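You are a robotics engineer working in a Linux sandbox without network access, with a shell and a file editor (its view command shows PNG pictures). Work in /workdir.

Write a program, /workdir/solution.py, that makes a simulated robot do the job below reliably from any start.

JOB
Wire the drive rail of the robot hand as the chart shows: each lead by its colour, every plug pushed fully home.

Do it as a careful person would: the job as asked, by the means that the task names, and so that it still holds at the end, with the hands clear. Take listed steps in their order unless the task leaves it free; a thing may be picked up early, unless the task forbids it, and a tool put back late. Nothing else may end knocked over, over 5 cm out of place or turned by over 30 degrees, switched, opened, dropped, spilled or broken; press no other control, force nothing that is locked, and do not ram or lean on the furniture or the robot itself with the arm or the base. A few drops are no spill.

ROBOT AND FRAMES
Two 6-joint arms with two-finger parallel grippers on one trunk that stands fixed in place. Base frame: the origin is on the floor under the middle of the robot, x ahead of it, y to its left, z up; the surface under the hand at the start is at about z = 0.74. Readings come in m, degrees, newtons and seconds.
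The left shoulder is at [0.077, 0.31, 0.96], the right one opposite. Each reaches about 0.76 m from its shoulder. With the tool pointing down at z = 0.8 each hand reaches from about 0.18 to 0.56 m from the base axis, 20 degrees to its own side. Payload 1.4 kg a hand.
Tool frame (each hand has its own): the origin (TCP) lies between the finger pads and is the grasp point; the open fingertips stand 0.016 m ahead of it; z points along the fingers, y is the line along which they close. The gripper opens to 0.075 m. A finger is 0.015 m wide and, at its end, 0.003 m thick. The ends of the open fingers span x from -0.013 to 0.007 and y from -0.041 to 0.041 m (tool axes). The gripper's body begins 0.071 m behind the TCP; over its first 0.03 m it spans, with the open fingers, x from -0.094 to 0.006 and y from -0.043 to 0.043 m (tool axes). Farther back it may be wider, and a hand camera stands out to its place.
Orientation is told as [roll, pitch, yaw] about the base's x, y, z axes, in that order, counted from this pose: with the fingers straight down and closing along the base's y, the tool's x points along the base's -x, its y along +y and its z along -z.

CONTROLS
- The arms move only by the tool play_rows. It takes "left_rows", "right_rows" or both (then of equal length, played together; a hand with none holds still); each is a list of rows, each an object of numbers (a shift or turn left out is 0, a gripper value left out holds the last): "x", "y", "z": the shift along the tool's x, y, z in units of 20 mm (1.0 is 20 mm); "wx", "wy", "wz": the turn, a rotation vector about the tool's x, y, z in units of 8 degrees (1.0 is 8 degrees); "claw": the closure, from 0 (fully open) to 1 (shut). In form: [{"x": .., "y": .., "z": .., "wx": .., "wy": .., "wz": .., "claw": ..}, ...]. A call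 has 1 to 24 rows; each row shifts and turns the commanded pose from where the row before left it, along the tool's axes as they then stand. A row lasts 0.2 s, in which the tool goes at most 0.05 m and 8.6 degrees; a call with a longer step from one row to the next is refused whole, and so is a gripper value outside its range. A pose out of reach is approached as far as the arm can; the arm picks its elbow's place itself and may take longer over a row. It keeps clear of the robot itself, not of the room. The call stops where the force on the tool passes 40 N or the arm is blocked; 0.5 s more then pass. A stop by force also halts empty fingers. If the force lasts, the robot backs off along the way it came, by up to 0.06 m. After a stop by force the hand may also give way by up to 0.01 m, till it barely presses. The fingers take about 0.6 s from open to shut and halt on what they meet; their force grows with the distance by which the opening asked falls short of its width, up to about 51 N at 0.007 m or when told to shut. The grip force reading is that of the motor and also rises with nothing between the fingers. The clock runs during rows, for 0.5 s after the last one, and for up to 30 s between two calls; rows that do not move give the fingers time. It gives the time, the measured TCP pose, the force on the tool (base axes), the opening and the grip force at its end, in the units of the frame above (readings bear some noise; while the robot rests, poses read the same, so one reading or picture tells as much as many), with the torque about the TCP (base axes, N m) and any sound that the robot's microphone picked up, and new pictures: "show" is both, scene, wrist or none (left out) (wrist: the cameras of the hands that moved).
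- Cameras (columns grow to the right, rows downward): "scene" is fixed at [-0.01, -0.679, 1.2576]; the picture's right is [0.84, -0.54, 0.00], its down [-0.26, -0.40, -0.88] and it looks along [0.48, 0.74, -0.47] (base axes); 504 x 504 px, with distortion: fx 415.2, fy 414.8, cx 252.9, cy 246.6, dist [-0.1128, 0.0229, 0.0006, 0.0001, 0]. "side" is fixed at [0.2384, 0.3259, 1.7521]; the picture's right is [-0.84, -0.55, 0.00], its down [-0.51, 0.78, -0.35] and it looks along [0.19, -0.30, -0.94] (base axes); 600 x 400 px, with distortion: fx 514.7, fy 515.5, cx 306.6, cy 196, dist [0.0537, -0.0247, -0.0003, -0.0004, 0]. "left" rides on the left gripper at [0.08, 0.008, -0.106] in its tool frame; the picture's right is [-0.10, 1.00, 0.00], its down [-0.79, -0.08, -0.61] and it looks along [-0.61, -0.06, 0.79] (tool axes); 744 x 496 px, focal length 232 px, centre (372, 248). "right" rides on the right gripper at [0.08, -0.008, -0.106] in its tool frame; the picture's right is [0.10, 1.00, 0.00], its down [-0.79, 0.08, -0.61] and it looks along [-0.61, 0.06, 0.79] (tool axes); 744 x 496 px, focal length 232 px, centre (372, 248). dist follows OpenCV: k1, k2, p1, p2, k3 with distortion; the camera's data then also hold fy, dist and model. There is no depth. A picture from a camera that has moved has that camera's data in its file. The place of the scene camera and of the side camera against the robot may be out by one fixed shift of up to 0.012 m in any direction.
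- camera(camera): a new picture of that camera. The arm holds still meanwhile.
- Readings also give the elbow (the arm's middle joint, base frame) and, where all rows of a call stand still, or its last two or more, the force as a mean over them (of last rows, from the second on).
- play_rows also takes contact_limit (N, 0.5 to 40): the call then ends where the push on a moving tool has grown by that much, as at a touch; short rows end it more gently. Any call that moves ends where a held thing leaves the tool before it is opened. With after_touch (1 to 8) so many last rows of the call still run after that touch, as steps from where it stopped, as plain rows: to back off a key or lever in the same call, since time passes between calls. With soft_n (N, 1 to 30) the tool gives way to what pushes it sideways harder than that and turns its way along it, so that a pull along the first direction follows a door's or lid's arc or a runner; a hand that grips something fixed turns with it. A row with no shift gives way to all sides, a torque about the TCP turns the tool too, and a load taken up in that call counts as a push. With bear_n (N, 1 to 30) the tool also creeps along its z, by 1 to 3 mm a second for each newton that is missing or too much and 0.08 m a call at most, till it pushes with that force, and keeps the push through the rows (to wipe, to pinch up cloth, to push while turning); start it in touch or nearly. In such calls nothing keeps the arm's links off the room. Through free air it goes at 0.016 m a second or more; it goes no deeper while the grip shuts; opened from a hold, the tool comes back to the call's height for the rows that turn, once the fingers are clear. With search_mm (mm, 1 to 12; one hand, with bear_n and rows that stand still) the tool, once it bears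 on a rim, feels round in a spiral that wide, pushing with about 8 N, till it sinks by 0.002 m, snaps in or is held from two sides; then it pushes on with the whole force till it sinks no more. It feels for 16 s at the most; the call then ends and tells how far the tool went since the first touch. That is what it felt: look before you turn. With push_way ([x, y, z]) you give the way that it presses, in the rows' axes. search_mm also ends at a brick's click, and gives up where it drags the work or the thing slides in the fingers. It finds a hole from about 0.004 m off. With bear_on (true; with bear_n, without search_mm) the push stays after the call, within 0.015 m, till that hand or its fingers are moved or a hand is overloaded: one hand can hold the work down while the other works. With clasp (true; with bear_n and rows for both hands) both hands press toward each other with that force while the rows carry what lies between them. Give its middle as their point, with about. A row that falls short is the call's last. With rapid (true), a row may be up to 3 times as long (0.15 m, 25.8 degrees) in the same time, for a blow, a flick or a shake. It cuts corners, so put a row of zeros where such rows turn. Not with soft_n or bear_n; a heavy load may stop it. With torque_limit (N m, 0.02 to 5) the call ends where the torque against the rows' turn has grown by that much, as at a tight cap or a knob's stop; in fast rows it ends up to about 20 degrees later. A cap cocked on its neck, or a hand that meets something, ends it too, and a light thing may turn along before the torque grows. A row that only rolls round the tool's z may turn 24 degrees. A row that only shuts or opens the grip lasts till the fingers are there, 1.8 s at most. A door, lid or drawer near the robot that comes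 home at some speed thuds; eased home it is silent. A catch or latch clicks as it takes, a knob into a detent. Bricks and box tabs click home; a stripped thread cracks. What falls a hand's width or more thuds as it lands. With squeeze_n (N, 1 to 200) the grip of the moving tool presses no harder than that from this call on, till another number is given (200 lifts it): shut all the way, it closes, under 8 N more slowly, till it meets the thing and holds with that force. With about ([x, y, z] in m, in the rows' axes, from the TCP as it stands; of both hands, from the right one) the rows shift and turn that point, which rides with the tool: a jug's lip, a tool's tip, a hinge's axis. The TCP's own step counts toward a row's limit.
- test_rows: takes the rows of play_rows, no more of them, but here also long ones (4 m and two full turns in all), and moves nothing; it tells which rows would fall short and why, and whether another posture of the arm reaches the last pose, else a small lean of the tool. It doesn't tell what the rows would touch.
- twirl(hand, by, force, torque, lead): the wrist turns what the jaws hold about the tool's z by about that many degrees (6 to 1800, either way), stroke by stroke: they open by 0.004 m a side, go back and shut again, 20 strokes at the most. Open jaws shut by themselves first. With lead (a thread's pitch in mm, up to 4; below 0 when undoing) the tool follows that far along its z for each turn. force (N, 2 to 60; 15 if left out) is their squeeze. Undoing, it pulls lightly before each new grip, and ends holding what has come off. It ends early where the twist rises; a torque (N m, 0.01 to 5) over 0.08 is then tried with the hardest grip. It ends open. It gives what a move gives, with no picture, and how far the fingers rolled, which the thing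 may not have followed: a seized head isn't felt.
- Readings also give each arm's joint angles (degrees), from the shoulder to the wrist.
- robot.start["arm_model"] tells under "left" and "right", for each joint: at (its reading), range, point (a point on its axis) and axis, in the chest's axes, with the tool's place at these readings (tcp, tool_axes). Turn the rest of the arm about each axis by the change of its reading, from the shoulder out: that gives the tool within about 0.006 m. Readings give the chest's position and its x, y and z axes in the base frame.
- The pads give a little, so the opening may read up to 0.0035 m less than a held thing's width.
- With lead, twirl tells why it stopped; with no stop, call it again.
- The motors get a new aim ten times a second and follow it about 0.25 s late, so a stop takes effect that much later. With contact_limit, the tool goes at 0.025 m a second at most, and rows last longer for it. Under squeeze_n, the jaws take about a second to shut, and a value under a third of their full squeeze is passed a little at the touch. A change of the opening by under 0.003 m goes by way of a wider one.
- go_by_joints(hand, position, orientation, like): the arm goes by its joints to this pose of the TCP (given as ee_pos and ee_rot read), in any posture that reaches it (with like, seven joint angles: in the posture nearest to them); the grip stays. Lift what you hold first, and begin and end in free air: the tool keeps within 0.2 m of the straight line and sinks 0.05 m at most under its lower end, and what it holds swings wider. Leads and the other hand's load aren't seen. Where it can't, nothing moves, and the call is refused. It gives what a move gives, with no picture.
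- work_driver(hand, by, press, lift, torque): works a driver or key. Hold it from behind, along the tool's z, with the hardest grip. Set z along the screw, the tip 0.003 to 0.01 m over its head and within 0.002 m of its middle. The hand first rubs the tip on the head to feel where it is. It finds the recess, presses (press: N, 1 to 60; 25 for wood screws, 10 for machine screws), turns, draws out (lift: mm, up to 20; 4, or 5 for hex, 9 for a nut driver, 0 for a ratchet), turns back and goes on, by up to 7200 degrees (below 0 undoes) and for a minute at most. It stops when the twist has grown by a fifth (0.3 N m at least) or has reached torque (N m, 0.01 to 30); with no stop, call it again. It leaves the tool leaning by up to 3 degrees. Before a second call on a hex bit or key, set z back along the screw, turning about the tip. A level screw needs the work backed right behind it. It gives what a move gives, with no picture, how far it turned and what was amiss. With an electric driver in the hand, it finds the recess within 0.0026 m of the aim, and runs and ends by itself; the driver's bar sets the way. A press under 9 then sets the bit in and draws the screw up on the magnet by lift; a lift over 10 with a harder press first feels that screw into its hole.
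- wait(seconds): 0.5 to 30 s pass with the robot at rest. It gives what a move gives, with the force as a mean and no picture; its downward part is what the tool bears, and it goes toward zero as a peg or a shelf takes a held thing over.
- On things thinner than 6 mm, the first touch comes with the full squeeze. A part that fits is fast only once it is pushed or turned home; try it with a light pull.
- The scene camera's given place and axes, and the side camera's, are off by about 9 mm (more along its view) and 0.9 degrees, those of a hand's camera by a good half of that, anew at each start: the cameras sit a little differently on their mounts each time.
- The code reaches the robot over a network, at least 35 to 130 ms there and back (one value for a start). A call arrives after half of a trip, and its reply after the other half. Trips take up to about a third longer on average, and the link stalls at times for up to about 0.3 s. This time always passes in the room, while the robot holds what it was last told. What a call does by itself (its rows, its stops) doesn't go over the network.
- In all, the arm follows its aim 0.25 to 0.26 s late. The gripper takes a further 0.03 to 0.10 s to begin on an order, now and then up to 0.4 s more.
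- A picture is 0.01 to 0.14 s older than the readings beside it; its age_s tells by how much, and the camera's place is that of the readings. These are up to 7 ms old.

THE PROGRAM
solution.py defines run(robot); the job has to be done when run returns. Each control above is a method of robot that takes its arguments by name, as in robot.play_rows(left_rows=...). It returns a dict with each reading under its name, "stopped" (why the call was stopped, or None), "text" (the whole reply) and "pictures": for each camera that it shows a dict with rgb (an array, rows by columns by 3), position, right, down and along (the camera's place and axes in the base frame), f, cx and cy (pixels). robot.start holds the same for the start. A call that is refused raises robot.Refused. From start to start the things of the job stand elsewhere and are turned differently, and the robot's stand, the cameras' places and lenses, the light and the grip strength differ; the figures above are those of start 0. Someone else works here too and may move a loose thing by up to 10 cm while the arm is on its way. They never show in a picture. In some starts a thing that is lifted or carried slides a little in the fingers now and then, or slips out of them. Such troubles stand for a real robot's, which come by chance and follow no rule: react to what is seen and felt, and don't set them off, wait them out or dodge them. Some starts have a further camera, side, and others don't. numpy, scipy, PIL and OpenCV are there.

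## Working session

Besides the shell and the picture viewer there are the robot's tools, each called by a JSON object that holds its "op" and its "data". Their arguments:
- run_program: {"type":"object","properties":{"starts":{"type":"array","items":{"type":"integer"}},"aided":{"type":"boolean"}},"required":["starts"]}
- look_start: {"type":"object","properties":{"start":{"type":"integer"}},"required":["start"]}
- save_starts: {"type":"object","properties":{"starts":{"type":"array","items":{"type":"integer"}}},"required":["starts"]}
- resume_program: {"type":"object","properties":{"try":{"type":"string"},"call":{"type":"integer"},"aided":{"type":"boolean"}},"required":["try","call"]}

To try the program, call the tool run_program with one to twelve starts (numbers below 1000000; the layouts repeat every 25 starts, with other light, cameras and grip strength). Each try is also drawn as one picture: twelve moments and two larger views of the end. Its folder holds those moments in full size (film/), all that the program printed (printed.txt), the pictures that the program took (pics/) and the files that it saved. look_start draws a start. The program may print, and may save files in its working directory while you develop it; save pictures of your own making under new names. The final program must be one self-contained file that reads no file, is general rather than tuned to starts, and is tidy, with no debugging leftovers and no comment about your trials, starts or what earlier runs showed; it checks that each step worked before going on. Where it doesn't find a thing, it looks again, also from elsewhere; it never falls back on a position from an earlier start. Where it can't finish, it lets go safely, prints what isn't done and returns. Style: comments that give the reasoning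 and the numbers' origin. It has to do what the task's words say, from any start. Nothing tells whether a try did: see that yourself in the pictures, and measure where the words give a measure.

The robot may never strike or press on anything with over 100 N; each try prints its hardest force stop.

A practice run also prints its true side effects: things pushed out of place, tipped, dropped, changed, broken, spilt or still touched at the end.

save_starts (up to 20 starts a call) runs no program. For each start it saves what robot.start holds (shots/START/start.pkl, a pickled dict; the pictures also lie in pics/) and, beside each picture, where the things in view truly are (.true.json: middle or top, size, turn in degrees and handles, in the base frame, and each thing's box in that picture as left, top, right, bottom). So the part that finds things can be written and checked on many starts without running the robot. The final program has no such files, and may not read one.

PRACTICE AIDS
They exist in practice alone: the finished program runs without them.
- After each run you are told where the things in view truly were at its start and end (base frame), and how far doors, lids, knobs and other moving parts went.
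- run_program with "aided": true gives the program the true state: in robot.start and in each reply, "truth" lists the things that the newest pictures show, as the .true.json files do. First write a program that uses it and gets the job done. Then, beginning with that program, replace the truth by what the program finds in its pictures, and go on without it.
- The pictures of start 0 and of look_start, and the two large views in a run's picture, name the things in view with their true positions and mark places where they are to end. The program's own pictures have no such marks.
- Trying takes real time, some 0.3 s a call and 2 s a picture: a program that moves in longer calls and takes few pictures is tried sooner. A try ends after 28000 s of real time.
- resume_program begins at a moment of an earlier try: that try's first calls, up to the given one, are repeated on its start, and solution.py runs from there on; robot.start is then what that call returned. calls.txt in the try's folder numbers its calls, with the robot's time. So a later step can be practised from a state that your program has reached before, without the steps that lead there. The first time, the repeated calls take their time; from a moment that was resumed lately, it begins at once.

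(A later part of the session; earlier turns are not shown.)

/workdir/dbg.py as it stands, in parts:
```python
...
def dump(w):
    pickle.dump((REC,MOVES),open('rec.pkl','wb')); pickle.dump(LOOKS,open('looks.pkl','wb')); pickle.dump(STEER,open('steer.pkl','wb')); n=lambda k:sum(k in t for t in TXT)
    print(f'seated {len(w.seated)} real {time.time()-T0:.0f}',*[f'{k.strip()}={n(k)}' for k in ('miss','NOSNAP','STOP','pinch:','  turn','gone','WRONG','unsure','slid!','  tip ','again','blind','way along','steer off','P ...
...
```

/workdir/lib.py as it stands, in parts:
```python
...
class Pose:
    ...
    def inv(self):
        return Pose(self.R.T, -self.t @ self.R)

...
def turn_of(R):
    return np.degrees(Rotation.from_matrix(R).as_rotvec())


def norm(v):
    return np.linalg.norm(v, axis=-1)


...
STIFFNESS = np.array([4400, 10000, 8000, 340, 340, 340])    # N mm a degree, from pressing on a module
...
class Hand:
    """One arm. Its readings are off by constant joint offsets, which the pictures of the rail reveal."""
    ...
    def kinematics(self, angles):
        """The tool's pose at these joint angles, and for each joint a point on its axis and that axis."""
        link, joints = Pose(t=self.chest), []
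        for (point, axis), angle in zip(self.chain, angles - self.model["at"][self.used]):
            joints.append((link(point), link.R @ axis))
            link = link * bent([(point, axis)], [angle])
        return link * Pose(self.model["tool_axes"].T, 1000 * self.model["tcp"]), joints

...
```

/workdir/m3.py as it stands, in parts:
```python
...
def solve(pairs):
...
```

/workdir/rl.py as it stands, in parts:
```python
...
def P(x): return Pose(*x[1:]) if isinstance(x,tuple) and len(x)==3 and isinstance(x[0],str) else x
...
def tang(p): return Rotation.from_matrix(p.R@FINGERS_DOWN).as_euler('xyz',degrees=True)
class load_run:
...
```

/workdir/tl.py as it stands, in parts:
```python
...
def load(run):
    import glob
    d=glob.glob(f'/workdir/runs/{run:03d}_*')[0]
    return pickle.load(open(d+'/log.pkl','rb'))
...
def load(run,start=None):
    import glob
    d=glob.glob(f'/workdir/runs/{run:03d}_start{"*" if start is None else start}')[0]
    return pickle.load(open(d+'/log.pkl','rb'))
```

```bash
cd /workdir; sed -n 400,780p src/g_job.py
```

```text
            if self.press(hand, colour, held, u, ((depth - 4, y, z), -force)) < -4:     # it reads ahead of the plug
                break
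        hand.move(tool_at(colour, held, u, (-13, 0, 0)), step=8)

    def insert(self, hand, colour, held, u):
        """Finds socket u with the plug that waits before it, and pushes it home. Gives whether it latched.

        A socket takes a nose from about 1 mm off, hence the steps of the search.
        """
        for y, z in ((0, 0), (0, 0), (0, 1.3), (0, -1.3), (1.3, 0), (-1.3, 0), (0, 2.6), (0, -2.6)):
            if not holds(hand, colour):
                break
            held = self.held_now(hand, colour, held)
            if clearance(colour, held) < 1.5 or not hand.reaches(tool_at(colour, held, u, (NOSE[colour] + 10, 0, 0))):
                break
            # The joints' friction makes the hand trail by a steady amount as long as it keeps going ahead.
            self.trim = np.zeros(3)
            for x in (-9, -5, -2):
                hand.move(tool_at(colour, held, u, self.trim + (x, y, z)), step=4)
                self.trim += 0.75 * ((x, y, z) - tip_at(hand, colour, held, u))
            say("    at", tip_at(hand, colour, held, u))  #D
            hand.heard.discard("snap")
            depth = self.press(hand, colour, held, u, ((2.5, y, z), 0), ((3.5, y, z), 5), ((5, y, z), 10))
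            inside = depth > 4.3 and self.push_home(hand, colour, held, u)      # against the front it reads 3
            if "snap" in hand.heard:
                return True
            if not inside: say("    miss")  #D
            self.pull_out(hand, colour, held, u)
            if inside:      # in, but not latched: the grip is at fault, not the aim
                break
        return False

    def grip_seated(self, u, plug, *onward):
        """Grips the plug at this pose in socket u. Gives the hand and the plug's pose in the tool."""
        grasp, opening = grasp_pose(plug).moved((-1, 0, 0)), WIDTH[SOCKETS[u]] + 12
        hand = self.hand_for(grasp.moved(HOVER), grasp.moved((10, 0, 0)), *onward)
        if hand and self.travel(hand, grasp.moved(HOVER), opening):
            hand.look()
            if hand.steer(*descent(grasp)):
                hand.grip(0)
                view = hand.look()
                note(hand, view, "seated", SOCKETS[u], plug, off=hand.pose.t - grasp.t)  #D
                if abs(hand.width - GRIP_READS[SOCKETS[u]]) < 1:
                    self.trim = np.zeros(3)
                    hand.heard.discard("snap")
                    return hand, hand.pose.inv() * plug
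            self.let_go(hand, opening)
        return None, None

    def unplug(self, u):
        """Takes the plug out of socket u and lays it where it came from."""
        place = grasp_pose(self.came_from[u])
        hand, held = self.grip_seated(u, socket_pose(u), place)
        if hand:
            self.seated.discard(u)
            self.pull_out(hand, SOCKETS[u], held, u)
            hand.heard.discard("pop")
            self.lay_down(hand, SOCKETS[u], place)

    # ------------------------------------------------------------ the ways of taking a plug; each gives whether it
    # could be tried

    def plug_in(self, around, u, lane=()):
        """Grips the plug from above or along a lane and takes it to socket u. If that fails, it is laid down."""
        colour, plug, opening = around.colour, around.plug, WIDTH[around.colour] + 9
        for pitch in (PITCH, 42):       # at 42 degrees the fingers' fronts are upright, which gains 6 mm
            poses = lane_poses(lane, pitch) if lane else []
            hand = (all(self.fits(pose, opening) for pose in [grasp_pose(plug, pitch)] + poses[1:])
                    and self.hand_for(*route(plug, u, pitch), *poses, *(pose.moved(HOVER) for pose in poses[:2])))
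            if hand:
                break
        else:
            return False
        held = self.pick(hand, colour, plug, pitch, lane=lane)
        if held:
            # The plug comes down close to the front, inside of all cords.
            start = hand.pose
            self.came_from[u] = start * held
            over, before = (tool_at(colour, held, u, (-13, 0, z)) for z in (CARRY_Z - SOCKET_Z, 0))
            if self.carry(hand, colour, lift_off(start, start * held), [over.moved((-12, 0, 0))], [over, before]):
                if self.insert(hand, colour, held, u):
                    self.seated.add(u)
                    self.let_go(hand, WIDTH[colour] + 10)
                    return True
                self.mislaid = not holds(hand, colour)
            self.lay_down(hand, colour, start)
        return True

    def along_cord(self, around, u):
        """For a plug under or between other cords."""
        lane = around.lane()
        return bool(lane) and self.plug_in(around, u, lane)

    def turn_round(self, around, u):
        """Moves a plug that no hand reaches at the lean for the sockets, with more upright fingers."""
        colour, plug = around.colour, around.plug
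        yaw = np.clip(np.clip(yaw_of(plug), -20, 20), yaw_of(plug) - 100, yaw_of(plug) + 100)
        # The cord is stiff, so the plug stays best where it would swing to round a point of the cord.
        swung = Pose(rot((0, 0, yaw)), plug((-70, 0, 0)))((70 - BODY / 2, 0, 0))
        places = [lying(x, swung[1] + y, yaw) for x in range(-200, -49, 10) for y in range(-90, 91, 10)]
        places.sort(key=lambda p: (60 * around.at_grip(p, 6, 0.05) + norm(middle_of(p) - swung) / 50
                                   + abs(u_of(p) - u) / 200))

        def usable(place):      # it must stay so if the cord pulls the plug 25 mm back toward the trunk
            return self.fits(grasp_pose(place), 25) and self.hand_for(*route(place.moved((-25, 0, 0)), u))

        for pitch, turn in ((25, 0), (12, 0), (0, 0), (0, 180)):
            grasp = grasp_pose(plug, pitch, turn)
            way = [grasp.moved(HOVER), grasp, *lift_off(grasp, plug)]
            if not (self.fits(grasp, WIDTH[colour] + 9) and self.hand_for(*way)):
                continue
            for place in places[:150]:
                goal = grasp_pose(place, pitch, turn)
                hand = ((abs(yaw) > 20 or usable(place)) and self.fits(goal, 25)
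                        and self.hand_for(*way, goal.moved((0, 0, 60)), goal))
                if hand:
                    say(f"  turn {pitch} {turn} to {middle_of(place)} {yaw:.0f}")  #D
                    held = self.pick(hand, colour, plug, pitch, turn)
                    if held:
                        self.carry(hand, colour, lift_off(hand.pose, hand.pose * held))
                        self.lay_down(hand, colour, goal)
                    return True
        return False

    def drags(self, around, place, u):
        """Shifts of a pinch at this place of the cord, the best first. Each further try is longer and aslant."""
        plug, tries, drags = around.plug, self.tried[self.draw_out], []
        # The plug trails after the pinch, so a way straight back leaves it pointing at the rail.
        for aslant in range(-90, 91, 15):
            heading = yaw_of(plug) + aslant
            for length in (35, 50, 65, 80, 100):
                way = rot((0, 0, heading)) @ [-length, 0, 0]
                end = lying(*(middle_of(plug) + way)[:2], heading - aslant / 2)
                swept = around.crowding(Pose(rot((0, 0, heading)), place.t), -length - 8, 0, 8)
                if -215 < middle_of(end)[0] < -55:
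                    drags.append((60 * around.at_grip(end, 6, 0.05) + 30 * swept + abs(length - 35 - 25 * tries) / 70
                                  + abs(heading) / 60 + abs(aslant - (0, 40, -40)[tries % 3]) / 70
                                  + abs(u_of(end) - u) / 300, *way))
        return [way for _, *way in sorted(drags)[:15]]

    def draw_out(self, around, u):
        """Pinches the plug's own cord and draws the plug back from under or between the other leads."""
        opening, pinches = 18, []
        for k in range(4, 30, 2):
            place = around.on_cord(k, around.cord[k - 3])
            crowding = around.crowding(place, -8, 12, opening / 2 + 3, 1)
            # Upright fingers can hold the cord either way round, but then need more room before them.
            for pitch, turn, extra in ((20, 0, 0), (35, 0, 0.3), (0, 0, 1), (0, 180, 1)):
                if pitch or k > 6:
                    pinches.append((60 * crowding + k / 10 + extra, place, pitch, turn))
        for _, place, pitch, turn in sorted(pinches, key=lambda p: p[0]):
            pinch = tool_on(place.moved(turn=(0, 0, turn)), pitch, -1.5)     # the tips must be on the table
            if not (self.fits(pinch, opening) and self.hand_for(pinch.moved(HOVER), pinch)):
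                continue
            for way in self.drags(around, place, u):
                goal = pinch.moved(way)
                hand = self.fits(goal, opening) and self.hand_for(pinch.moved(HOVER), pinch, goal)
                if hand and self.travel(hand, pinch.moved(HOVER), opening):
                    hand.look()
                    if hand.steer(*descent(pinch, (24, 12, 0))):
                        hand.grip(0)
                        note(hand, hand.look(), "pinch", around.colour, around.plug, way=np.array(way), heel=hand.pose(HEEL), pitch=tang(pinch))  #D
                        if hand.width > 1:
                            hand.steer(pinch.moved((0, 0, 6)), goal.moved((0, 0, 6)))
                    self.let_go(hand, opening)
                    return True
        return False

    def seat(self, colour, plug, u):
        """Gets this plug into socket u, or else makes it easier to take."""
        view = self.close_view(plug, (0, 50, -50)[self.tried["lost"] % 3])
        plug = nearest(view.plugs[colour], plug, 14 if colour == "green" else 150)
        if plug is None:
            note_map(view, "gone")  #D
            self.tried["lost"] += 1
            return
        around = Surroundings(view, colour, plug)
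        note_map(view, f"{colour} {u} crowd {around.at_grip():.3f} -", around=around)  #D
        # Each try moves a way back by one place in this order, so that all get their turn.
        if around.at_grip() < CROWDED:
            ways = {self.plug_in: 0, self.along_cord: 1.4, self.turn_round: 1.6, self.draw_out: 3.2}
        else:
            ways = {self.along_cord: 0, self.draw_out: 1.4, self.plug_in: 3.2, self.turn_round: 3.6}
        for way in sorted(ways, key=lambda way: ways[way] + self.tried[way]):
            say("  try", way.__name__)  #D
            if way(around, u):
                say("  way", way.__name__)  #D
                self.tried[way] += 1
                break

    # ------------------------------------------------------------ the leads

    def plugs_for(self, lead, todo):
        """The loose plugs meant for a lead that isn't begun. Bus leads are taken from the row's ends."""
        plugs = self.loose[lead[0]]
        pairs = [other for other in todo if other[0] == "green"]
        if lead[0] != "green":
            return sorted(plugs, key=lambda plug: -plug.sureness)[:2]
        return plugs[:2] if lead is pairs[0] else plugs[:-3:-1] if lead is pairs[-1] else []

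    def next_lead(self, todo):
        """The lead whose plugs lie free and whose cord, once wired, will hang over the fewest loose plugs.

        Nor should it leave a bus lead to be wired between two finished ones.
        """
        def cost(lead):
            colour, left, right = lead
            if {left, right} & self.seated:
                return -1
            own, inset = self.plugs_for(lead, todo), 0.2 * (right - left)
            sweep = np.float32([(0, left - 15), (0, right + 15), (-110, right + 20 - inset), (-170, right - 2 * inset),
                                (-170, left + 2 * inset), (-110, left - 20 + inset)])
            inside = [cv2.pointPolygonTest(sweep, (middle_of(p)[0], u_of(p)), True)
                      for plugs in self.loose.values() for p in plugs if p not in own]
            crowded = sum(Surroundings(p.view, colour, p).at_grip() > CROWDED for p in own)
            taken = self.seated | {left}
            between = any(other[0] == "green" and min(taken) < other[1] < max(taken) and other[1] not in taken
                          for other in LEADS)
            return np.clip(0.5 + np.array(inside) / 30, 0, 1).sum() + 0.8 * (crowded + between) + 5 * (2 - len(own))

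        say("  plan", *[f"{lead[1]}:{cost(lead):.1f}" for lead in todo])  #D
        return min(todo, key=cost)

    def first_move(self, lead, todo):
        """The plug to begin with and its socket. Left goes to left, so that the cord isn't twisted."""
        colour, left, right = lead
        plugs = self.plugs_for(lead, todo)
        if not plugs:
            return None, left
        if colour == "green":
            view = plugs[0].view
            others = [p for p in view.plugs[colour] if p is not plugs[0]]
            if others and (costs := link_costs(view, plugs[0], others)).min() < LINKED:
                plugs = [plugs[0], others[costs.argmin()]]
            if others: say("  pair", np.sort(costs)[:3])  #D
        a, b = min(plugs, key=u_of), max(plugs, key=u_of)

        def cost(plug, u, other, side):
            # The shorter way drags the other plug less, but it shouldn't lead across that plug. The stiff cord
            # then swings the other plug outward, which shouldn't end under a finished lead.
            apart = side * (u_of(other) - u)
            swung = u + side * np.clip(apart + 15, 70, 120 if colour == "green" else 230)
            under = any(self.wired(done) and done[1] - 30 < swung < done[2] + 30 for done in LEADS)
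            return abs(u_of(plug) - u) + 500 * (apart < 25) + 150 * under

        moves = sorted([(a, left, b, 1), (b, right, a, -1)], key=lambda move: cost(*move))
        return moves[sum(self.tried.values()) // 5 % 2][:2]     # after five tries the other end has its turn

    def wire(self, lead, todo):
        """Seats both ends of a lead, or gives up after twelve tries in a row without a plug seated."""
        colour, left, right = lead
        self.tried.clear()
        swaps, plug = 0, None
        for _ in range(40):
            tries = sum(self.tried.values())
            if self.wired(lead) or tries >= 12:
                break
            if {left, right} & self.seated:
                done, u = (left, right) if left in self.seated else (right, left)
                plug = plug or self.find_partner(colour, done, u, self.tried["lost"] % 3)
            else:
                if tries:
                    self.survey(((0, 0), (40, 80), (-40, -80))[self.tried["lost"] % 3])
                plug, u = self.first_move(lead, todo)
            if plug:
                self.seat(colour, plug, u)
            else:
                self.tried["lost"] += 4
            if u in self.seated:
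                self.tried.clear()
            plug = None
            if colour == "green" and self.wired(lead) and swaps < 3:
                # With both ends raised the cord shows better: it has to lead from the one socket to the other.
                other = self.find_partner(colour, done, u)
                if other and not nearest([other], socket_pose(u), 1):
                    say("  PAIR WRONG")  #D
                    self.unplug(u)
                    swaps, plug = swaps + 1, other
            if self.mislaid or any("pop" in hand.heard for hand in self.hands):     # a caught cord draws its plug
                say("  POP")  #D
                self.check_seats()
                plug = None

    def seated_plugs(self):
        """The poses of the plugs in the sockets, seen from above, where their back ends show against the table."""
        def look(u):
            view = self.look_from(u, [(x, 220, pitch) for x in (-80, -110) for pitch in (15, 22)])
            view.plugs = {}; note_map(view, "end")  #D
            return view

        views, plugs = [look(u) for u in (40, 200, 380, 590)], {}
        for u in SOCKETS:
            plug, share = max((fit_seated(view, u) for view in views if abs(view.pose.t[1] + u) < 160),
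                              key=lambda fit: fit[1], default=(None, 0))
            if u in self.seated and share > 0.45 and plug.t[0] > -HOME:
                plugs[u] = plug
            elif u in self.seated or share > 0.45:
                # In doubt, two looks 100 mm apart have to agree; they don't on a plug that lies on the table.
                (a, share_a), (b, share_b) = (fit_seated(look(u + aside), u) for aside in (-50, 50))
                say(f"  doubt {u} {share:.2f}", plug and plug.t, a.t, f"{share_a:.2f}", b.t, f"{share_b:.2f}")  #D
                if min(share_a, share_b) > 0.2 and norm(a.t - b.t) < 5:
                    plugs[u] = a if share_a > share_b else b
            if u in plugs: plugs[u].share = share  #D
        say("  seats", *[f"{u}: {-plug.t[0]:.1f}/{plug.share:.2f}" for u, plug in sorted(plugs.items())])  #D
        return plugs

    def check_seats(self):
        """Notes which sockets do hold a plug, and pushes home once more what stands out, in two rounds at most."""
        for again in (True, True, False):
            self.mislaid = False
            for hand in self.hands:
                hand.heard.clear()
            plugs = self.seated_plugs()
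            self.seated, self.proud = set(plugs), {u for u, plug in plugs.items() if plug.t[0] < -HOME}
            if not (again and self.proud):
                break
            for u in self.proud:
                hand, held = self.grip_seated(u, plugs[u])
                if hand:
                    self.push_home(hand, SOCKETS[u], held, u)
                    self.let_go(hand, WIDTH[SOCKETS[u]] + 10)

    def wire_all(self):
        """Wires all leads, coming back twice to what failed."""
        for _ in range(3):
            failed = []
            for _ in range(2 * len(LEADS)):
                todo = [lead for lead in LEADS if not self.wired(lead) and lead not in failed]
                if any(lead[0] == "green" and self.seated.intersection(lead[1:]) for lead in failed):
                    todo = [lead for lead in todo if lead[0] != "green"]    # they might take its free end
                if not todo:
                    break
                self.survey()
                lead = self.next_lead(todo)
                say("==", lead)  #D
                self.wire(lead, todo)
                if not self.wired(lead):
                    failed.append(lead)
            self.check_seats()
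            if self.seated == set(SOCKETS) and not self.proud:
                break

    def finish(self):
        """Lets go of whatever a hand still has, parks both hands and tells what isn't done."""
        for hand in self.out:
            if hand.width < WIDTH["green"] + 2:
                x, y, _ = hand.pose.t
                if x < -BODY - 20:      # not at a socket
                    self.lay_down(hand, "red", grasp_pose(lying(-100, y, 0)))
                else:
                    self.let_go(hand, WIDTH["green"] + 10)
        self.park()
        names = {middle + offset: f"{name} {label}" for name, middle, *_, sockets in MODULES
                 for label, offset, _ in sockets}
        for u, colour in SOCKETS.items():
            if u not in self.seated:
                print(f"Not done: the {colour} plug isn't in {names[u]}.")
            elif u in self.proud:
                print(f"Not done: the {colour} plug isn't fully home in {names[u]}.")


def run(robot):
    hands = find_bearings(robot)
    if hands is None:
        print("Not done: the rail wasn't found, so no lead is wired.")
        return
    wiring = Wiring(hands)
    try:
        wiring.wire_all()
    except (Stuck, robot.Refused) as trouble:
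        print(f"Stopped early: {trouble}")
    except Exception:  #D
        import traceback; say(traceback.format_exc()); print("CRASH", traceback.format_exc()[-250:])  #D
    wiring.finish()
    dump(wiring)  #D
```

```bash
cd /workdir; ls runs | tail -8; grep -B12 -A8 NOSNAP runs/018_start48/log.txt | cut -c1-200 | head -c 9000
```

```text
017_start48
017_start49
018_start38
018_start41
018_start44
018_start48
018_start62
018_start67
    carry [-3.9 -4.  -0.2] w 15.1 
    carry [-3.2 -2.1  0.6] w 15.1 
  718 r d35 standoff: [ -31.  -483.4   39.8] [-0.1 -0.4 -0.8] before 0.67 share 0.75 px 0.48 off [-0.   0.1  0.1] da -1.88 SLID  clear 7.19 w 15.1 n 33 
    at [-1.9 -0.2  0.3]
     F10 [ 7.1 -0.6  1.7]
     F16 [11.3 -0.6  3.1]
     F21 [14.6 -0.8  4.1]
     F26 [16.  -0.6  5.2]
     F30 [16.7 -1.1  5.9]
     F30 [16.8 -1.1  5.9]
     F33 [18.  -0.8  6.8]
     F0 [10.6 -1.   3.5]
    NOSNAP
     F-6 [-15.8  -3.3  -7.5]
  way plug_in
 m48 partner [  -2.7  937.8 1351.5] len 291/299 ggggg n 42
 m49 green 481 crowd 0.000 - [-106.5 -522.8    7. ] [ -1.6   0.4 -64.2] ggggg n 34
  try plug_in
  765 r d36 hover: [-100.9 -535.     6.6] [ -0.2   0.3 -64.9] share 1.00 moved [-0.  -0.5 -0.3] w 24.8 n 16 
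  771 r d37 shut: [-100.4 -535.2    7.2] [  0.6  -0.1 -65.2] share 0.62 heel 1.43 covered 0.00 ahead -1.04 high -0.20 w 15.1 n 12 
    carry [-4.1 -1.3 -2.2] w 15.1 
    carry [-4.7 -2.9 -0.5] w 15.1 
    carry [-3.8 -1.6  0.6] w 15.1 
  777 r d38 standoff: [ -31.2 -485.    39.7] [-0.2 -0.1 -0.7] before 0.73 share 0.79 px 0.72 off [ 0.7 -0.  -0.3] da -3.15 SLID  clear 7.85 w 15.1 n 32 
    at [-1.9 -0.3  0. ]
     F10 [ 7.1 -0.7  2.3]
     F16 [ 9.4 -1.1  3.5]
     F21 [13.5 -1.5  4.6]
     F26 [15.6 -1.8  5.2]
     F30 [16.4 -1.8  6. ]
     F30 [16.5 -1.8  6.2]
     F33 [17.2 -2.   7.1]
     F0 [ 9.7 -1.6  3.9]
    NOSNAP
     F-6 [-17.6  -2.9  -7.4]
  way plug_in
 m50 partner [  -2.9  999.9 1393. ] len 291/299 ggggg n 41
 m51 green 481 crowd 0.000 - [-105.2 -522.     6.7] [ -1.8   0.5 -63.3] ggggg n 34
  try along_cord
  824 r d39 hover: [ -99.7 -534.1    6.6] [ -0.5   0.3 -64.2] share 1.00 moved [-0.4 -0.5 -0.1] w 24.5 n 16 
    steer off [-111.2 -510.5   18. ] [  5.2 -12.3   0.4]
  way along_cord
--
    carry [-4.  -2.8 -0.3] w 15.1 
    carry [-3.7 -1.4  1.2] w 15.1 
  887 r d44 standoff: [ -30.8 -482.4   41. ] [-0.1 -0.1 -0.6] before 0.70 share 0.74 px 0.82 off [ 0.5  0.1 -0. ] da -3.93 SLID  clear 6.12 w 15.1 n 34 
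    at [-2.1  0.4  0.5]
     F10 [ 7.1 -0.8  2.1]
     F16 [11.2 -1.1  3.2]
     F21 [13.9 -0.9  4. ]
     F26 [15.4 -1.   4.6]
     F30 [16.6 -1.1  5.5]
     F30 [16.7 -1.1  5.5]
     F33 [18.3 -1.   6.5]
     F0 [12.1 -0.4  3.2]
    NOSNAP
     F-6 [-10.7  -1.4  -5.9]
  way plug_in
 m56 partner [  -1.8 1787.9 2703.5] len 294/300 ggggg n 41
 m57 green 481 crowd 0.000 - [ -63.6 -508.     7.1] [  0.8  -0.5 -39.2] gggg n 34
  try along_cord
  931 r d45 hover: [ -53.1 -516.6    6.8] [ -0.   -0.3 -38.7] share 1.00 moved [ 0.4 -0.3 -0.5] w 24.8 n 19 
    steer off [ -73.6 -500.2   18. ] [11.1 -7.6  0.5]
  way along_cord
--
    carry [-4.  -2.2  1.5] w 15.1 
    carry [-4.2 -1.4  2.5] w 15.1 
  992 r d50 standoff: [ -31.1 -483.6   42.7] [-0.1 -0.3 -0.7] before 0.57 share 0.62 px 0.66 off [0.1 0.2 0.2] da -3.11 SLID  clear 5.00 w 15.1 n 32 
    at [-1.4  0.2  0.7]
     F10 [ 6.6 -1.6  2.4]
     F16 [10.6 -2.1  3.6]
     F21 [13.1 -2.1  4.8]
     F26 [15.4 -2.4  5.7]
     F30 [16.1 -2.3  6.4]
     F30 [16.  -2.3  6.3]
     F33 [16.5 -2.4  6.7]
     F0 [11.5 -1.8  4.4]
    NOSNAP
     F-6 [-13.3  -2.6  -5.2]
  way plug_in
 m62 partner [  -0.6 1867.  3057.7] len 294/300 ggggg n 42
 m63 green 481 crowd 0.000 - [ -43.8 -494.9    6.7] [  1.1  -0.4 -25. ] ggg n 37
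  try draw_out
  1040 r d51 pinch: [ -32.  -500.4    6.8] [  1.1  -0.4 -25. ] way [-34.5   6.1   0. ] heel [ -72.6 -479.     1.4] pitch [  0.  -20.  -23.9] w 4.3 n 18 
  way draw_out
 m64 partner [  -2.3 1829.2 2573.4] len 294/300 ggggg n 42
--
    carry [-4.  -1.4  1. ] w 15.1 
  1123 r d57 standoff: [ -31.4 -482.6   41.2] [-0.1 -0.2 -0.4] before 0.62 share 0.77 px 0.78 off [-0.   0.3  0.2] da -3.16 SLID  clear 5.75 w 15.1 n 34 
    at [-2.4 -0.1 -0.2]
     F10 [ 7.5 -0.6  2. ]
     F16 [11.1 -0.8  3.5]
     F21 [13.9 -0.8  4.2]
     F26 [15.6 -0.6  5.2]
     F30 [16.7 -0.9  5.6]
     F30 [16.7 -0.8  5.6]
    STOP right [ -29.  -481.4   53.3] stopped in row 3 (right hand): the arm was blocked; the commanded pose is now the measured one
     F33 [ 8.7 -0.5  1. ]
     F0 [ 9.  -0.1  0.8]
    NOSNAP
     F-6 [5.  1.3 0.1]
     F-12 [-28.8  -1.2 -17. ]
  way plug_in
 m70 end   n 18
 m71 end   n 21
 m72 end   n 28
 m73 end   n 26
  seats 0: -0.1/0.92 78: -0.5/0.58 151: -1.0/0.71 216: -0.5/0.96 254: -0.3/0.99 292: -0.3/0.92 330: -0.2/0.92 387: 0.0/0.98 427: 0.6/0.81
--
    carry [ 7.2 -0.4  3.9] w 15.1 
    carry [6.8 0.6 3.7] w 15.1 
  1329 r d65 standoff: [ -20.2 -521.2   44.9] [ 0.1 -2.  -0. ] before 0.53 share 0.71 px 0.90 off [-2.1  0.   0.4] da -2.60 SLID  clear 7.40 w 15.1 n 31 
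    at [-2.7 -0.2 -0. ]
     F10 [7.5 0.3 1.8]
     F16 [11.2 -0.4  2.9]
     F21 [13.9 -0.9  3.7]
     F26 [15.3 -1.2  4.4]
     F30 [16.4 -1.3  5.3]
     F30 [16.6 -1.4  5.5]
     F33 [17.7 -1.3  6.5]
     F0 [12.2  0.   2.9]
    NOSNAP
     F-6 [10.3  1.3  2.4]
     F-12 [ 4.9  1.3 -0.2]
     F-18 [-48.6   0.9 -28. ]
  way plug_in
 m88 survey  gggg n 40
 m89 survey  gggg n 40
 m90 survey  gg n 30
  pair [ -4.9  71.4 701.8]
--
    miss
     F-6 [-9.1 -0.2 -5.5]
  1428 r d70 standoff: [ -20.3 -520.2   41.9] [ 0.2 -1.7  0.3] before 0.68 share 0.76 px 0.50 off [-1.5 -0.1  0.3] da -1.21 SLID  clear 6.56 w 15.1 n 31 
    at [-2.5 -0.2  1.5]
     F10 [ 5.5 -1.2  1.5]
     F16 [10.2 -1.8  2.8]
     F21 [13.1 -1.6  3.6]
     F26 [15.3 -1.5  4.5]
     F30 [17.7 -1.7  5.6]
     F30 [17.5 -1.7  5.5]
     F33 [18.2 -1.2  6.4]
     F0 [12.6 -1.1  2.2]
    NOSNAP
     F-6 [10.7  0.4  1.8]
     F-12 [7.6 0.3 0.1]
     F-18 [-42.6  -1.1 -26.3]
  way plug_in
 m92 survey  gggg n 39
 m93 survey  gggg n 41
 m94 survey  gg n 30
  pair [ -4.2  64.7 649.9]
```

```bash
cd /workdir; cat rl.py; cat > m39.py <<'E'
import re,sys,glob
for run in sys.argv[1:]:
  for d in sorted(glob.glob(f'runs/0{run}_start*')):
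    if d.endswith('67'): continue
    L=open(d+'/log.txt').read().split('\n'); out=[]; seq=[]; side=''; u=0; clear=''
    for l in L:
        m=re.search(r'(\w) d\d+ standoff: \[\s*(\S+)\s+(\S+)\s+(\S+?)\s*\].*clear (\S+)',l)
        if m: side=m[1]; u=round(-float(m[3])); seq=[]; clear=m[5]
        m=re.match(r'\s+F(\d+) \[\s*(\S+)\s+(\S+)\s+(\S+?)\s*\](\w*)',l)
        if m: seq.append((int(m[1]),float(m[2]),float(m[4]),m[5]))
        if l.strip() in('in','NOSNAP'):
            s=[f for f,_,_,k in seq if 'S' in k]
            out.append(f"{side}{u}:{s[0] if s else 'NO'}")
    print(d[5:],*out)
E
python m39.py 17 18
```

```text
# helpers to reload views of a run: V=load_run(run,start); V.map(n) / V.close(n) -> View with pose, plugs, fingers
from lib import *
import pickle,glob,json
from PIL import Image
np.set_printoptions(suppress=True,precision=1,linewidth=170)
def P(x): return Pose(*x[1:]) if isinstance(x,tuple) and len(x)==3 and isinstance(x[0],str) else x
def ang(p): return Rotation.from_matrix(p.R).as_euler('xyz',degrees=True)
def tang(p): return Rotation.from_matrix(p.R@FINGERS_DOWN).as_euler('xyz',degrees=True)
class load_run:
    def __init__(s,run,st):
        s.d=f'runs/{int(run):03d}_start{st}'; s.R,s.M=pickle.load(open(s.d+'/rec.pkl','rb'))
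        s.files={}
        for f in sorted(glob.glob(s.d+'/pics/*.json')):
            if 'left' in f or 'right' in f: s.files.setdefault(tuple(np.round(1000*np.array(json.load(open(f))['position']),1)),f)
        s.maps=[r for r in s.R if r['colour'] is None]; s.closes=[r for r in s.R if r['colour']]
    def view(s,r):
        f=s.files[tuple(np.round(r['read'],1))]; p=json.load(open(f)); p['rgb']=np.array(Image.open(f[:-5]+'.png').convert('RGB'))
        v=View(p,r['white']); v.pose=P(r['pose']); v.fingers=np.unpackbits(r['fingers']).reshape(v.grey.shape).astype(np.float32); v.file=f; v.r={k:P(x) for k,x in r.items()}
        if 'plugs' in r: v.plugs={c:[P(x) for x in l] for c,l in r['plugs'].items()}
        return v
    def map(s,n): return s.view(s.maps[n-1])
    def close(s,n): return s.view(s.closes[n-1])
def show(v,k=1): return cv2.resize(np.clip((v.rgb/255)**.75*280,0,255).astype(np.uint8),None,fx=k,fy=k,interpolation=cv2.INTER_CUBIC)[::-1,::-1,::-1].copy()
017_start38 r331:21 r387:21 r481:26 r423:21 r523:NO r523:31 r578:31 r618:31 r670:35 l290:16 l151:21 l78:NO l80:35 l256:21 l-1:16 l213:35 r673:NO r674:31 r575:31
017_start41 l389:21 l331:21 r480:21 r424:21 r519:21 r574:21 r610:21 r668:21 l292:21 l150:26 l77:31 l254:26 l-1:21 l214:21
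017_start43 r388:21 r330:21 r428:21 r482:21 r522:21 r578:31 r613:26 r290:21 l149:21 l75:21 l250:16 l0:21 l213:16 r669:21
017_start44 r290:21 l151:21 l81:21 l256:21 r387:26 l0:21 l217:16 r326:21 r424:21 r481:21 r572:31
017_start48 l77:26 l256:21 l219:21 l1:21 r151:16 r291:31 r615:21 r671:21 r385:21 r326:26 r481:26 r424:21 r520:31 r578:21
017_start49 l294:21 l148:26 l80:21 l256:21 r388:21 r328:21 r614:21 r668:26 r522:21 r574:21 r423:21 r479:16 l1:26 l220:21
018_start38 r330:21 r388:21 r428:21 r482:26 r521:21 r574:NO r575:30 r616:26 r670:30 l293:21 l150:26 l255:21 l77:26 l214:NO l214:30 l0:26
018_start41 l390:21 l331:21 r425:21 r480:21 r520:21 r574:21 r610:26 r669:21 l293:21 l151:21 l254:26 l77:26 l0:26 l214:30
018_start44 r290:21 l153:21 l255:21 l80:26 r329:21 r386:21 r426:21 r482:30 r521:30 r578:26 r619:26 r671:26 l216:21 l3:21
018_start48 l78:26 l255:21 l216:21 l-1:30 r150:21 r292:30 r331:21 r389:26 r428:33 r483:NO r485:NO r482:NO r484:NO r483:NO r481:30 r521:NO r520:NO r521:33 r577:30 r614:26 r670:26
018_start62 r289:21 l151:26 l251:21 l85:21 l10:21 l219:21 r330:21 r387:21 r424:21 r483:21 r608:26
```

```bash
cd /workdir; cat > m40.py <<'E'
from rl import *
import sys,re
def seqs(run,st):
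    V=load_run(run,st); M=V.M
    out=[]
    for r in V.closes:
        if r['name']!='standoff': continue
        out.append(r)
    return V,out
run,st=sys.argv[1:3]
V,S=seqs(run,st)
# times of the standoffs from the log
T=[(float(m[1]),m[2],m[3]) for l in open(V.d+'/log.txt') if (m:=re.match(r'\s+(\d+) (\w) d\d+ standoff: \[\s*\S+\s+(\S+)',l))]
for (t,side,y),r in zip(T,S):
    if not any(abs(float(y)+float(u))<12 for u in sys.argv[3:]): continue
    ms=[m for m in V.M if t+0.6<m[6]<t+16 and m[0][0]==side]
    print(t,side,y,r['colour'],'q',ms[0][3])
    for m in ms[2:11]:
        a,b=P(m[1]),P(m[2])
        print('   t%.1f'%m[6],'F',m[4],'|%.0f|'%norm(m[4]),'lag',a.t-b.t,turn_of(a.R@b.R.T),'read',tang(b),'STOP' if m[7] else '')
E
python m40.py 18 48 481 | head -c 5000; python m40.py 18 41 481 | head -c 2000
```

```text
718.0 r -483.4 green q [  9.   22.2 130.5  -8.   95.7  10.2]
   t720.8 F [-4.3 -0.9  2.2] |5| lag [ 2.9  2.8 -1.2] [-0.1  1.   0.7] read [  1.9 -35.8  -3.5] 
   t724.0 F [-5.5 -0.5 -3.1] |6| lag [30.2  4.3 16.4] [ 0.4 -6.2  0.2] read [  1.9 -36.   -3.7] 
   t725.6 F [-3.5  0.3 -7.3] |8| lag [46.3  4.5 28.7] [  0.6 -10.6  -0.2] read [  2.  -36.   -3.7] 
   t726.9 F [-13.7   0.1  -9.7] |17| lag [60.   4.7 40.8] [  0.9 -14.4  -0.6] read [  2.  -35.9  -3.7] 
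   t728.3 F [-16.    0.2 -11.6] |20| lag [71.8  4.7 52. ] [  0.9 -18.2  -1.2] read [  2.3 -35.8  -3.7] 
   t729.4 F [-10.4   1.6 -12.3] |16| lag [80.6  5.  62.4] [  1.2 -20.9  -1.3] read [  2.2 -36.1  -3.8] 
   t730.4 F [-10.5   1.5 -11.4] |16| lag [80.   4.5 62.8] [  1.2 -20.8  -1.3] read [  2.2 -36.1  -3.8] 
   t731.6 F [-14.7   0.6 -15.2] |21| lag [85.5  4.4 69.9] [  1.1 -22.9  -1.7] read [  2.6 -36.2  -3.9] 
777.0 r -485. green q [  9.1  22.  130.8  -7.5  95.6  10.1]
   t779.8 F [-2.9 -0.8  1. ] |3| lag [ 2.8  2.6 -0.8] [-0.1  0.6  0.6] read [  1.8 -35.2  -3.3] 
   t783.0 F [-6.5 -0.6 -4.9] |8| lag [30.3  4.3 16.1] [ 0.4 -6.3  0.1] read [  1.8 -35.7  -3.5] 
   t784.6 F [-11.5  -1.3  -7.7] |14| lag [47.9  4.5 29.1] [  0.5 -11.   -0.3] read [  2.1 -35.4  -3.7] 
   t785.9 F [-16.2  -0.3 -11.9] |20| lag [59.7  4.8 40.8] [  0.4 -14.5  -0.8] read [  2.5 -35.6  -3.8] 
   t787.3 F [-11.4   1.1 -11.8] |16| lag [72.1  4.5 53.2] [  0.6 -18.2  -1.2] read [  2.5 -35.5  -3.7] 
   t788.5 F [ -9.5   2.4 -12.1] |16| lag [81.2  4.1 62.7] [  0.7 -21.   -1.6] read [  2.6 -35.7  -3.7] 
   t789.4 F [ -8.    2.4 -12.5] |15| lag [80.6  4.1 63. ] [  0.7 -21.   -1.6] read [  2.6 -35.7  -3.7] 
   t790.6 F [-13.8   1.5 -17.1] |22| lag [86.4  4.2 70.3] [  0.9 -23.   -1.9] read [  2.7 -35.9  -3.8] 
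887.0 r -482.4 green q [  8.8  22.5 129.8  -6.6  95.1  10.3]
   t889.7 F [-4.1 -0.5  1.4] |4| lag [ 3.1  1.3 -1. ] [-0.3  0.6  0.7] read [  2.  -35.   -3.6] 
   t892.8 F [-8.5  0.1 -3.1] |9| lag [30.7  3.4 15.9] [ 0.  -6.6  0.2] read [  2.3 -35.2  -3.9] 
   t894.4 F [-6.3  1.  -7.4] |10| lag [47.1  3.2 29.1] [  0.2 -10.8  -0.2] read [  2.4 -35.4  -4. ] 
   t895.8 F [-15.    0.2  -9.3] |18| lag [61.2  2.9 40.9] [  0.4 -14.8  -0.7] read [  2.4 -35.1  -3.9] 
   t897.1 F [-10.7   0.6  -5.9] |12| lag [73.3  3.4 52.8] [  0.5 -18.5  -1.3] read [  2.6 -35.2  -3.8] 
   t898.3 F [-17.3   0.1 -10.9] |20| lag [81.7  3.2 62.4] [  0.7 -21.3  -1.7] read [  2.6 -35.3  -3.7] 
   t899.3 F [-16.1   0.2 -10.1] |19| lag [81.3  3.1 62.7] [  0.7 -21.3  -1.7] read [  2.6 -35.3  -3.7] 
   t900.4 F [-15.3   0.5 -14.7] |21| lag [86.5  2.9 69.7] [  0.8 -23.2  -1.9] read [  2.7 -35.6  -3.8] 
992.0 r -483.6 green q [  9.1  22.4 129.9  -7.2  95.5  10.1]
   t994.4 F [-4.  -0.9  1.3] |4| lag [ 2.7  1.4 -2.1] [0.  0.7 0.7] read [  1.6 -35.3  -3.2] 
   t997.5 F [-8.3 -1.1 -4.6] |10| lag [31.   4.2 14.7] [ 0.6 -6.3  0.3] read [  1.6 -35.7  -3.4] 
   t999.1 F [-10.2  -1.7  -6.9] |12| lag [46.6  3.8 28.1] [  0.4 -10.6  -0.3] read [  2.2 -35.8  -3.6] 
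   t1000.5 F [-14.9  -0.4  -8.3] |17| lag [60.9  3.4 39.7] [  0.5 -14.5  -0.8] read [  2.3 -35.6  -3.5] 
   t1001.9 F [-19.8   0.6 -11.8] |23| lag [72.6  3.5 51.6] [  0.6 -18.3  -1.3] read [  2.5 -35.5  -3.6] 
   t1003.0 F [-18.8   0.7 -14.6] |24| lag [81.5  3.1 61.4] [  0.8 -21.3  -1.7] read [  2.5 -35.4  -3.5] 
   t1004.0 F [-12.4   0.8 -12. ] |17| lag [81.9  3.1 61.8] [  0.8 -21.4  -1.6] read [  2.4 -35.4  -3.5] 
   t1005.2 F [-20.6   0.7 -13.7] |25| lag [88.   3.1 69.3] [  1.  -23.5  -1.8] read [  2.4 -35.5  -3.5] 
1123.0 r -482.6 green q [  9.1  22.2 130.7  -8.   95.5  10. ]
   t1126.0 F [-4.7 -0.9  1.7] |5| lag [ 3.3  0.5 -1.4] [0.1 0.6 0.5] read [  1.6 -35.7  -3.2] 
   t1129.2 F [-6.8 -0.7 -3.9] |8| lag [30.1  2.1 16. ] [ 0.4 -6.2  0.2] read [  1.9 -36.3  -3.7] 
   t1130.7 F [-10.5   0.1  -9.2] |14| lag [47.   2.3 28.7] [  0.6 -10.7  -0.3] read [  2.1 -36.1  -3.7] 
   t1132.1 F [-14.7   0.6  -9.6] |18| lag [60.6  2.3 40.9] [  0.5 -14.6  -0.8] read [  2.4 -35.9  -3.8] 
   t1133.4 F [-16.7  -0.2 -13.2] |21| lag [72.3  1.9 52.4] [  0.7 -18.3  -1.3] read [  2.5 -35.9  -3.8] 
   t1134.6 F [-17.2   0.5 -11.1] |20| lag [81.   2.3 63. ] [  0.8 -21.1  -1.6] read [  2.6 -36.1  -3.9] 
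   t1135.6 F [-13.    1.3 -11.2] |17| lag [80.5  2.  63. ] [  0.8 -21.   -1.5] read [  2.6 -36.1  -3.9] 
   t1137.2 F [ 2.8  1.4 -1.5] |3| lag [0. 0. 0.] [0. 0. 0.] read [  2.4 -34.   -3.5] STOP
   t1138.2 F [ 0.5 -0.1  1.1] |1| lag [-0.2 -0.4  0.2] [-0.5  0.1  0.1] read [  2.2 -35.1  -3.2] 
1216.0 r -480.7 green q [  9.3  22.7 131.4 -12.4  96.1   9.9]
   t1218.8 F [-2.6 -0.4  1.5] |3| lag [-5.4 -0.1 -3. ] [0.1 1.9 0.4] read [  1.8 -38.5  -3.2] 
   t1222.0 F [-3.8  1.4 -2.9] |5| lag [20.4  1.3 14.1] [ 0.6 -4.9 -0.1] read [  2.  -38.9  -3.4] 
   t1223.4 F [-3.3  0.3 -5.7] |7| lag [36.5  1.5 26.2] [ 0.8 -9.1 -0.7] read [  2.2 -38.9  -3.4] 
   t1224.8 F [-16.4   0.   -6.7] |18| lag [49.5  2.7 38.1] [  0.9 -13.   -1.1] read [  2.4 -38.6  -3.5] 
   t1226.1 F [-9.9 -0.4 -8.6] |13| lag [60.4  1.3 49.2] [  1.1 230.0 r -479.9 green q [ 33.   46.1  87.6  18.1 108.2  28.6]
   t233.2 F [-5.9 -3.1  1.3] |7| lag [-1.2  0.1 -2.1] [-0.2  0.3  0.3] read [ -1.  -33.2  -0.1] 
   t236.3 F [-9.1 -3.  -2. ] |10| lag [21.9  4.7 13.1] [ 1.6 -5.3 -1.3] read [ -0.7 -34.2  -0.4] 
   t237.9 F [-6.8  3.2  1.4] |8| lag [39.8  6.8 23. ] [  2.5 -10.   -2.4] read [ -0.4 -33.4  -0.5] 
   t239.3 F [-20.5  -4.6  -2.1] |21| lag [50.5  7.1 32. ] [  3.2 -13.1  -3.4] read [ -0.1 -33.7  -0.7] 
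   t240.4 F [-8.   6.6 -0.6] |10| lag [61.9  7.9 40.9] [  4.  -16.2  -4.5] read [  0.2 -33.8  -0.9] 
   t245.0 F [1.5 1.8 0.6] |2| lag [ 5.2 -1.   2.2] [-0.2 -1.4 -0.4] read [ -0.9 -31.5   0.6] 
```

```bash
cd /workdir; cat > m41.py <<'E'
from rl import *
import sys,re
class Fake:
    start=pickle.load(open('shots/0/start.pkl','rb'))
H={s:Hand(Fake,s) for s in('left','right')}
def jac(h,q):
    tool,joints=h.kinematics(q)
    return tool,np.array([np.r_[np.cross(a,tool.t-p),a] for p,a in joints])   # rows: joints; mm/rad, rad/rad
def dq(h,q,aim,read):
    tool0,_=jac(h,q); goal=aim*read.inv()*tool0; a=q.copy()
    for _ in range(20):
        tool,J=jac(h,a)
        miss=np.r_[goal.t-tool.t,np.radians(turn_of(goal.R@tool.R.T))]
        a=a+np.clip(np.degrees(np.linalg.solve(J.T,miss)),-10,10)
    return a-q
data={}
for run,sts in((17,(38,41,43,44,48,49)),(18,(38,41,44,48,62))):
  for st in sts:
    V=load_run(run,st)
    for side in H:
        rows=[]
        for m in V.M:
            if m[0]!=side or m[7]: continue
            aim,read=P(m[1]),P(m[2])
            if norm(aim.t-read.t)<15 and np.random.rand()>0.1: continue
            q=np.array(m[3]); d=dq(H[side],q,aim,read); _,J=jac(H[side],q)
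            rows.append((q,d,-np.array(m[4]),np.linalg.inv(J)[:3],norm(aim.t-read.t)))
        data[run,st,side]=rows
pickle.dump(data,open('stiff.pkl','wb'))
for k,rows in data.items():
    R=[r for r in rows if r[4]>15]
    if len(R)<10: continue
    A=np.vstack([r[3]*r[1] for r in R]); b=np.concatenate([r[2] for r in R])
    K0=STIFFNESS.astype(float); w=1.0
    x=np.linalg.lstsq(np.vstack([A*K0,w*np.eye(6)]),np.r_[b,w*np.ones(6)],rcond=None)[0]
    print(k,len(R),np.round(x,2).tolist(),'res',(A@(x*K0)-b).reshape(-1,3).std(0),'res0',(A@K0-b).reshape(-1,3).mean(0),'maxdq',np.abs([r[1] for r in R]).max(0))
E
python m41.py
```

```text
(17, 38, 'left') 44 [-0.23, -0.08, 0.06, -0.49, -3.59, 1.05] res [8.4 1.8 7.3] res0 [-53.8  14.2   0. ] maxdq [ 2.9 13.7 15.3 23.3  8.2  5. ]
(17, 38, 'right') 73 [0.04, 0.02, 0.15, -0.4, -4.18, -1.54] res [5.4 2.5 4.6] res0 [17.2  5.7  0.3] maxdq [ 1.2  2.2  2.5 22.2  8.   1.6]
(17, 41, 'left') 36 [0.45, -0.22, 0.15, -0.49, -2.79, -1.16] res [3.9 1.3 2.9] res0 [-0.6 -1.  -0.7] maxdq [ 1.   0.9  1.6 18.3  7.2  1.1]
(17, 41, 'right') 24 [1.16, -0.38, -0.02, -0.49, -1.21, 0.6] res [4.1 2.8 3. ] res0 [-22.9 -10.2  -1.6] maxdq [ 1.1  0.8  0.9 17.1  7.1  0.3]
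(17, 43, 'left') 18 [0.27, -0.29, 0.13, -0.25, -4.4, 1.44] res [4.8 3.5 2.4] res0 [-14.1   1.6  -1.8] maxdq [ 0.4  0.7  1.1 18.2  6.7  0.3]
(17, 43, 'right') 68 [0.5, 0.4, 0.33, -0.24, -2.47, -0.28] res [6.9 2.8 4.6] res0 [-0.7 -1.2 -8.4] maxdq [ 0.9  2.   1.7 19.4  5.9  0.9]
(17, 44, 'left') 25 [-0.02, -0.57, 0.07, -0.45, -4.78, 0.83] res [3.4 1.7 5.1] res0 [-25.5   6.4  -0.7] maxdq [ 0.9  0.8  1.3 18.8  7.   0.7]
(17, 44, 'right') 80 [0.74, 0.45, 0.45, -0.12, -1.76, -2.12] res [6.8 2.8 4.7] res0 [-2.9 -2.5 -3.5] maxdq [ 1.   1.4  1.1 19.3  8.1  1.7]
(17, 48, 'left') 17 [1.23, -0.34, 0.06, -0.57, -1.42, -0.08] res [3.4 2.6 2.6] res0 [-13.4   8.4  -0.4] maxdq [ 1.   0.8  1.1 19.   8.5  0.6]
(17, 48, 'right') 49 [0.26, -0.21, 0.1, -0.53, -3.0, -0.51] res [4.2 2.5 2.8] res0 [-5.8 -4.1  2. ] maxdq [ 1.2  1.5  1.9 19.5  9.7  1.2]
(17, 49, 'left') 26 [0.48, -0.33, 0.06, -0.63, -2.64, 0.72] res [3.6 2.  2.4] res0 [-10.5   2.8   1.5] maxdq [ 0.9  1.2  1.4 19.6  7.   0.5]
(17, 49, 'right') 32 [0.48, -0.36, 0.04, -0.58, -3.1, -0.25] res [4.  2.5 3. ] res0 [-24.1  -8.5   0.2] maxdq [ 1.2  1.2  0.9 20.3  7.9  0.5]
(18, 38, 'left') 39 [0.29, -0.11, 0.09, -0.58, -3.13, 0.38] res [3.5 1.8 2.5] res0 [-16.3   1.1  16. ] maxdq [ 0.7  1.8  1.7 18.4  7.5  0.8]
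(18, 38, 'right') 46 [0.36, -0.1, 0.15, -0.49, -2.75, 2.55] res [4.2 2.  2. ] res0 [-13.3  -3.1   2.8] maxdq [ 1.   1.4  1.5 20.7  8.1  0.5]
(18, 41, 'left') 37 [0.22, -0.01, 0.2, -0.39, -2.99, 0.07] res [4.9 1.8 1.7] res0 [-2.2  2.  -0.4] maxdq [ 1.2  1.2  1.3 17.8  7.1  0.8]
(18, 41, 'right') 25 [0.93, -0.38, -0.03, -0.58, -2.51, -0.4] res [4.5 2.7 2.8] res0 [-17.6  -2.7  -2.1] maxdq [ 1.   0.9  0.9 18.7  7.   0.6]
(18, 44, 'left') 21 [0.78, -0.02, 0.21, -0.15, -1.37, 0.74] res [3.9 2.4 2.2] res0 [20.6 -6.7 -3.7] maxdq [ 1.   0.6  1.9 18.7  6.8  0.5]
(18, 44, 'right') 43 [0.3, -0.06, 0.12, -0.42, -2.73, 1.56] res [4.9 1.6 2.4] res0 [15.8  1.1  0.1] maxdq [ 1.1  0.9  2.2 17.7  7.9  0.7]
(18, 48, 'left') 19 [0.76, -0.16, 0.11, -0.51, -2.4, 0.26] res [4.4 2.9 3. ] res0 [ 13.6 -13.4  -1.6] maxdq [ 1.   1.1  1.7 18.4  8.7  0.3]
(18, 48, 'right') 118 [0.54, 0.1, 0.12, -0.39, -2.45, 1.08] res [5.5 2.1 6.2] res0 [36.7  8.8 -2.9] maxdq [ 1.5  1.7  3.1 20.5  9.9  1.8]
(18, 62, 'left') 97 [-0.02, 0.52, 0.13, -0.31, -3.15, 2.71] res [6.3 2.5 4.7] res0 [-14.4  10.6  -7.1] maxdq [ 2.4  1.4  2.1 17.9 14.2  4.5]
(18, 62, 'right') 44 [0.63, 0.02, 0.04, -0.54, -2.54, 1.67] res [5.1 3.  6.7] res0 [ 5.6  9.3 -6.8] maxdq [ 1.1  2.6  2.  18.8  7.3  1.3]
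```

```bash
cd /workdir; cat > m42.py <<'E'
from rl import *
np.set_printoptions(precision=4)
for S in (0,23):
    st=pickle.load(open(f'shots/{S}/start.pkl','rb'))
    print(S,st['chest position'],st['chest axes'])
    for k,v in st['arm_model']['right'].items(): print(' ',k,v)
class Fake:
    start=pickle.load(open('shots/23/start.pkl','rb'))
H={s:Hand(Fake,s) for s in('left','right')}
np.set_printoptions(precision=2)
for run,s in((18,48),(18,41)):
  V=load_run(run,s)
  for side,h in H.items():
    E=[]
    for m in V.M:
        if m[0]==side:
            t,_=h.kinematics(np.array(m[3])); r=P(m[2]); E.append(np.r_[t.t-r.t,turn_of(t.R@r.R.T)])
    print(s,side,np.mean(E,0),np.std(E,0))
E
python m42.py
```

```text
0 [-0.0001, -0.0001, 0.96] [[1.0, 0.0, 0.0], [0.0, 1.0, 0.0], [0.0, 0.0, 1.0]]
  at [26.73, 8.82, 0.0, 86.14, 84.68, 90.22, 26.4]
  range [[-148.0, 173.0], [-88.0, 118.0], [0.0, 0.0], [2.0, 175.0], [-88.0, 88.0], [2.0, 178.0], [-118.0, 118.0]]
  point [[0.06, -0.3, -0.0409], [0.0779, -0.291, 0.0], [0.0779, -0.291, 0.0], [0.114, -0.2728, 0.2609], [0.3366, -0.1607, 0.2995], [0.3723, -0.1427, 0.2258], [0.3373, -0.1605, 0.1902]]
  axis [[0.0, 0.0, 1.0], [-0.4498, 0.8931, 0.0], [0.0, 0.0, 0.0], [-0.4498, 0.8931, 0.0], [-0.4498, 0.8931, 0.0], [-0.8931, -0.4498, -0.0065], [0.0075, -0.0004, -1.0]]
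  slides [False, False, False, False, False, False, False]
  tcp [0.2943, -0.1608, 0.0589]
  tool_axes [[-1.0, -0.0057, -0.0075], [-0.0057, 1.0, -0.0005], [0.0075, -0.0004, -1.0]]
23 [-0.0002, -0.0001, 0.96] [[1.0, 0.0, 0.0], [0.0, 1.0, 0.0], [0.0, 0.0, 1.0]]
  at [12.7, 8.59, 0.0, 92.31, 78.89, 89.72, 12.5]
  range [[-148.0, 173.0], [-88.0, 118.0], [0.0, 0.0], [2.0, 175.0], [-88.0, 88.0], [2.0, 178.0], [-118.0, 118.0]]
  point [[0.06, -0.3, -0.0409], [0.0795, -0.2956, 0.0], [0.0795, -0.2956, 0.0], [0.118, -0.2869, 0.261], [0.3637, -0.2315, 0.2736], [0.4025, -0.2228, 0.1998], [0.3641, -0.2313, 0.1643]]
  axis [[0.0, 0.0, 1.0], [-0.2199, 0.9755, 0.0], [0.0, 0.0, 0.0], [-0.2199, 0.9755, 0.0], [-0.2199, 0.9755, 0.0], [-0.9755, -0.2199, -0.0036], [0.0025, 0.0056, -1.0]]
  slides [False, False, False, False, False, False, False]
  tcp [0.3204, -0.2307, 0.0332]
  tool_axes [[-1.0, -0.0036, -0.0025], [-0.0036, 1.0, 0.0056], [0.0025, 0.0056, -1.0]]
48 left [-0.21 -0.14  0.03 -0.   -0.   -0.  ] [0.25 0.24 0.25 0.05 0.05 0.05]
48 right [-0.22 -0.09 -0.01  0.    0.    0.  ] [0.26 0.24 0.24 0.04 0.05 0.05]
41 left [-0.16 -0.13  0.04  0.   -0.   -0.  ] [0.25 0.27 0.27 0.05 0.06 0.05]
41 right [-0.22 -0.09 -0.01 -0.   -0.    0.01] [0.27 0.26 0.3  0.05 0.06 0.05]
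```

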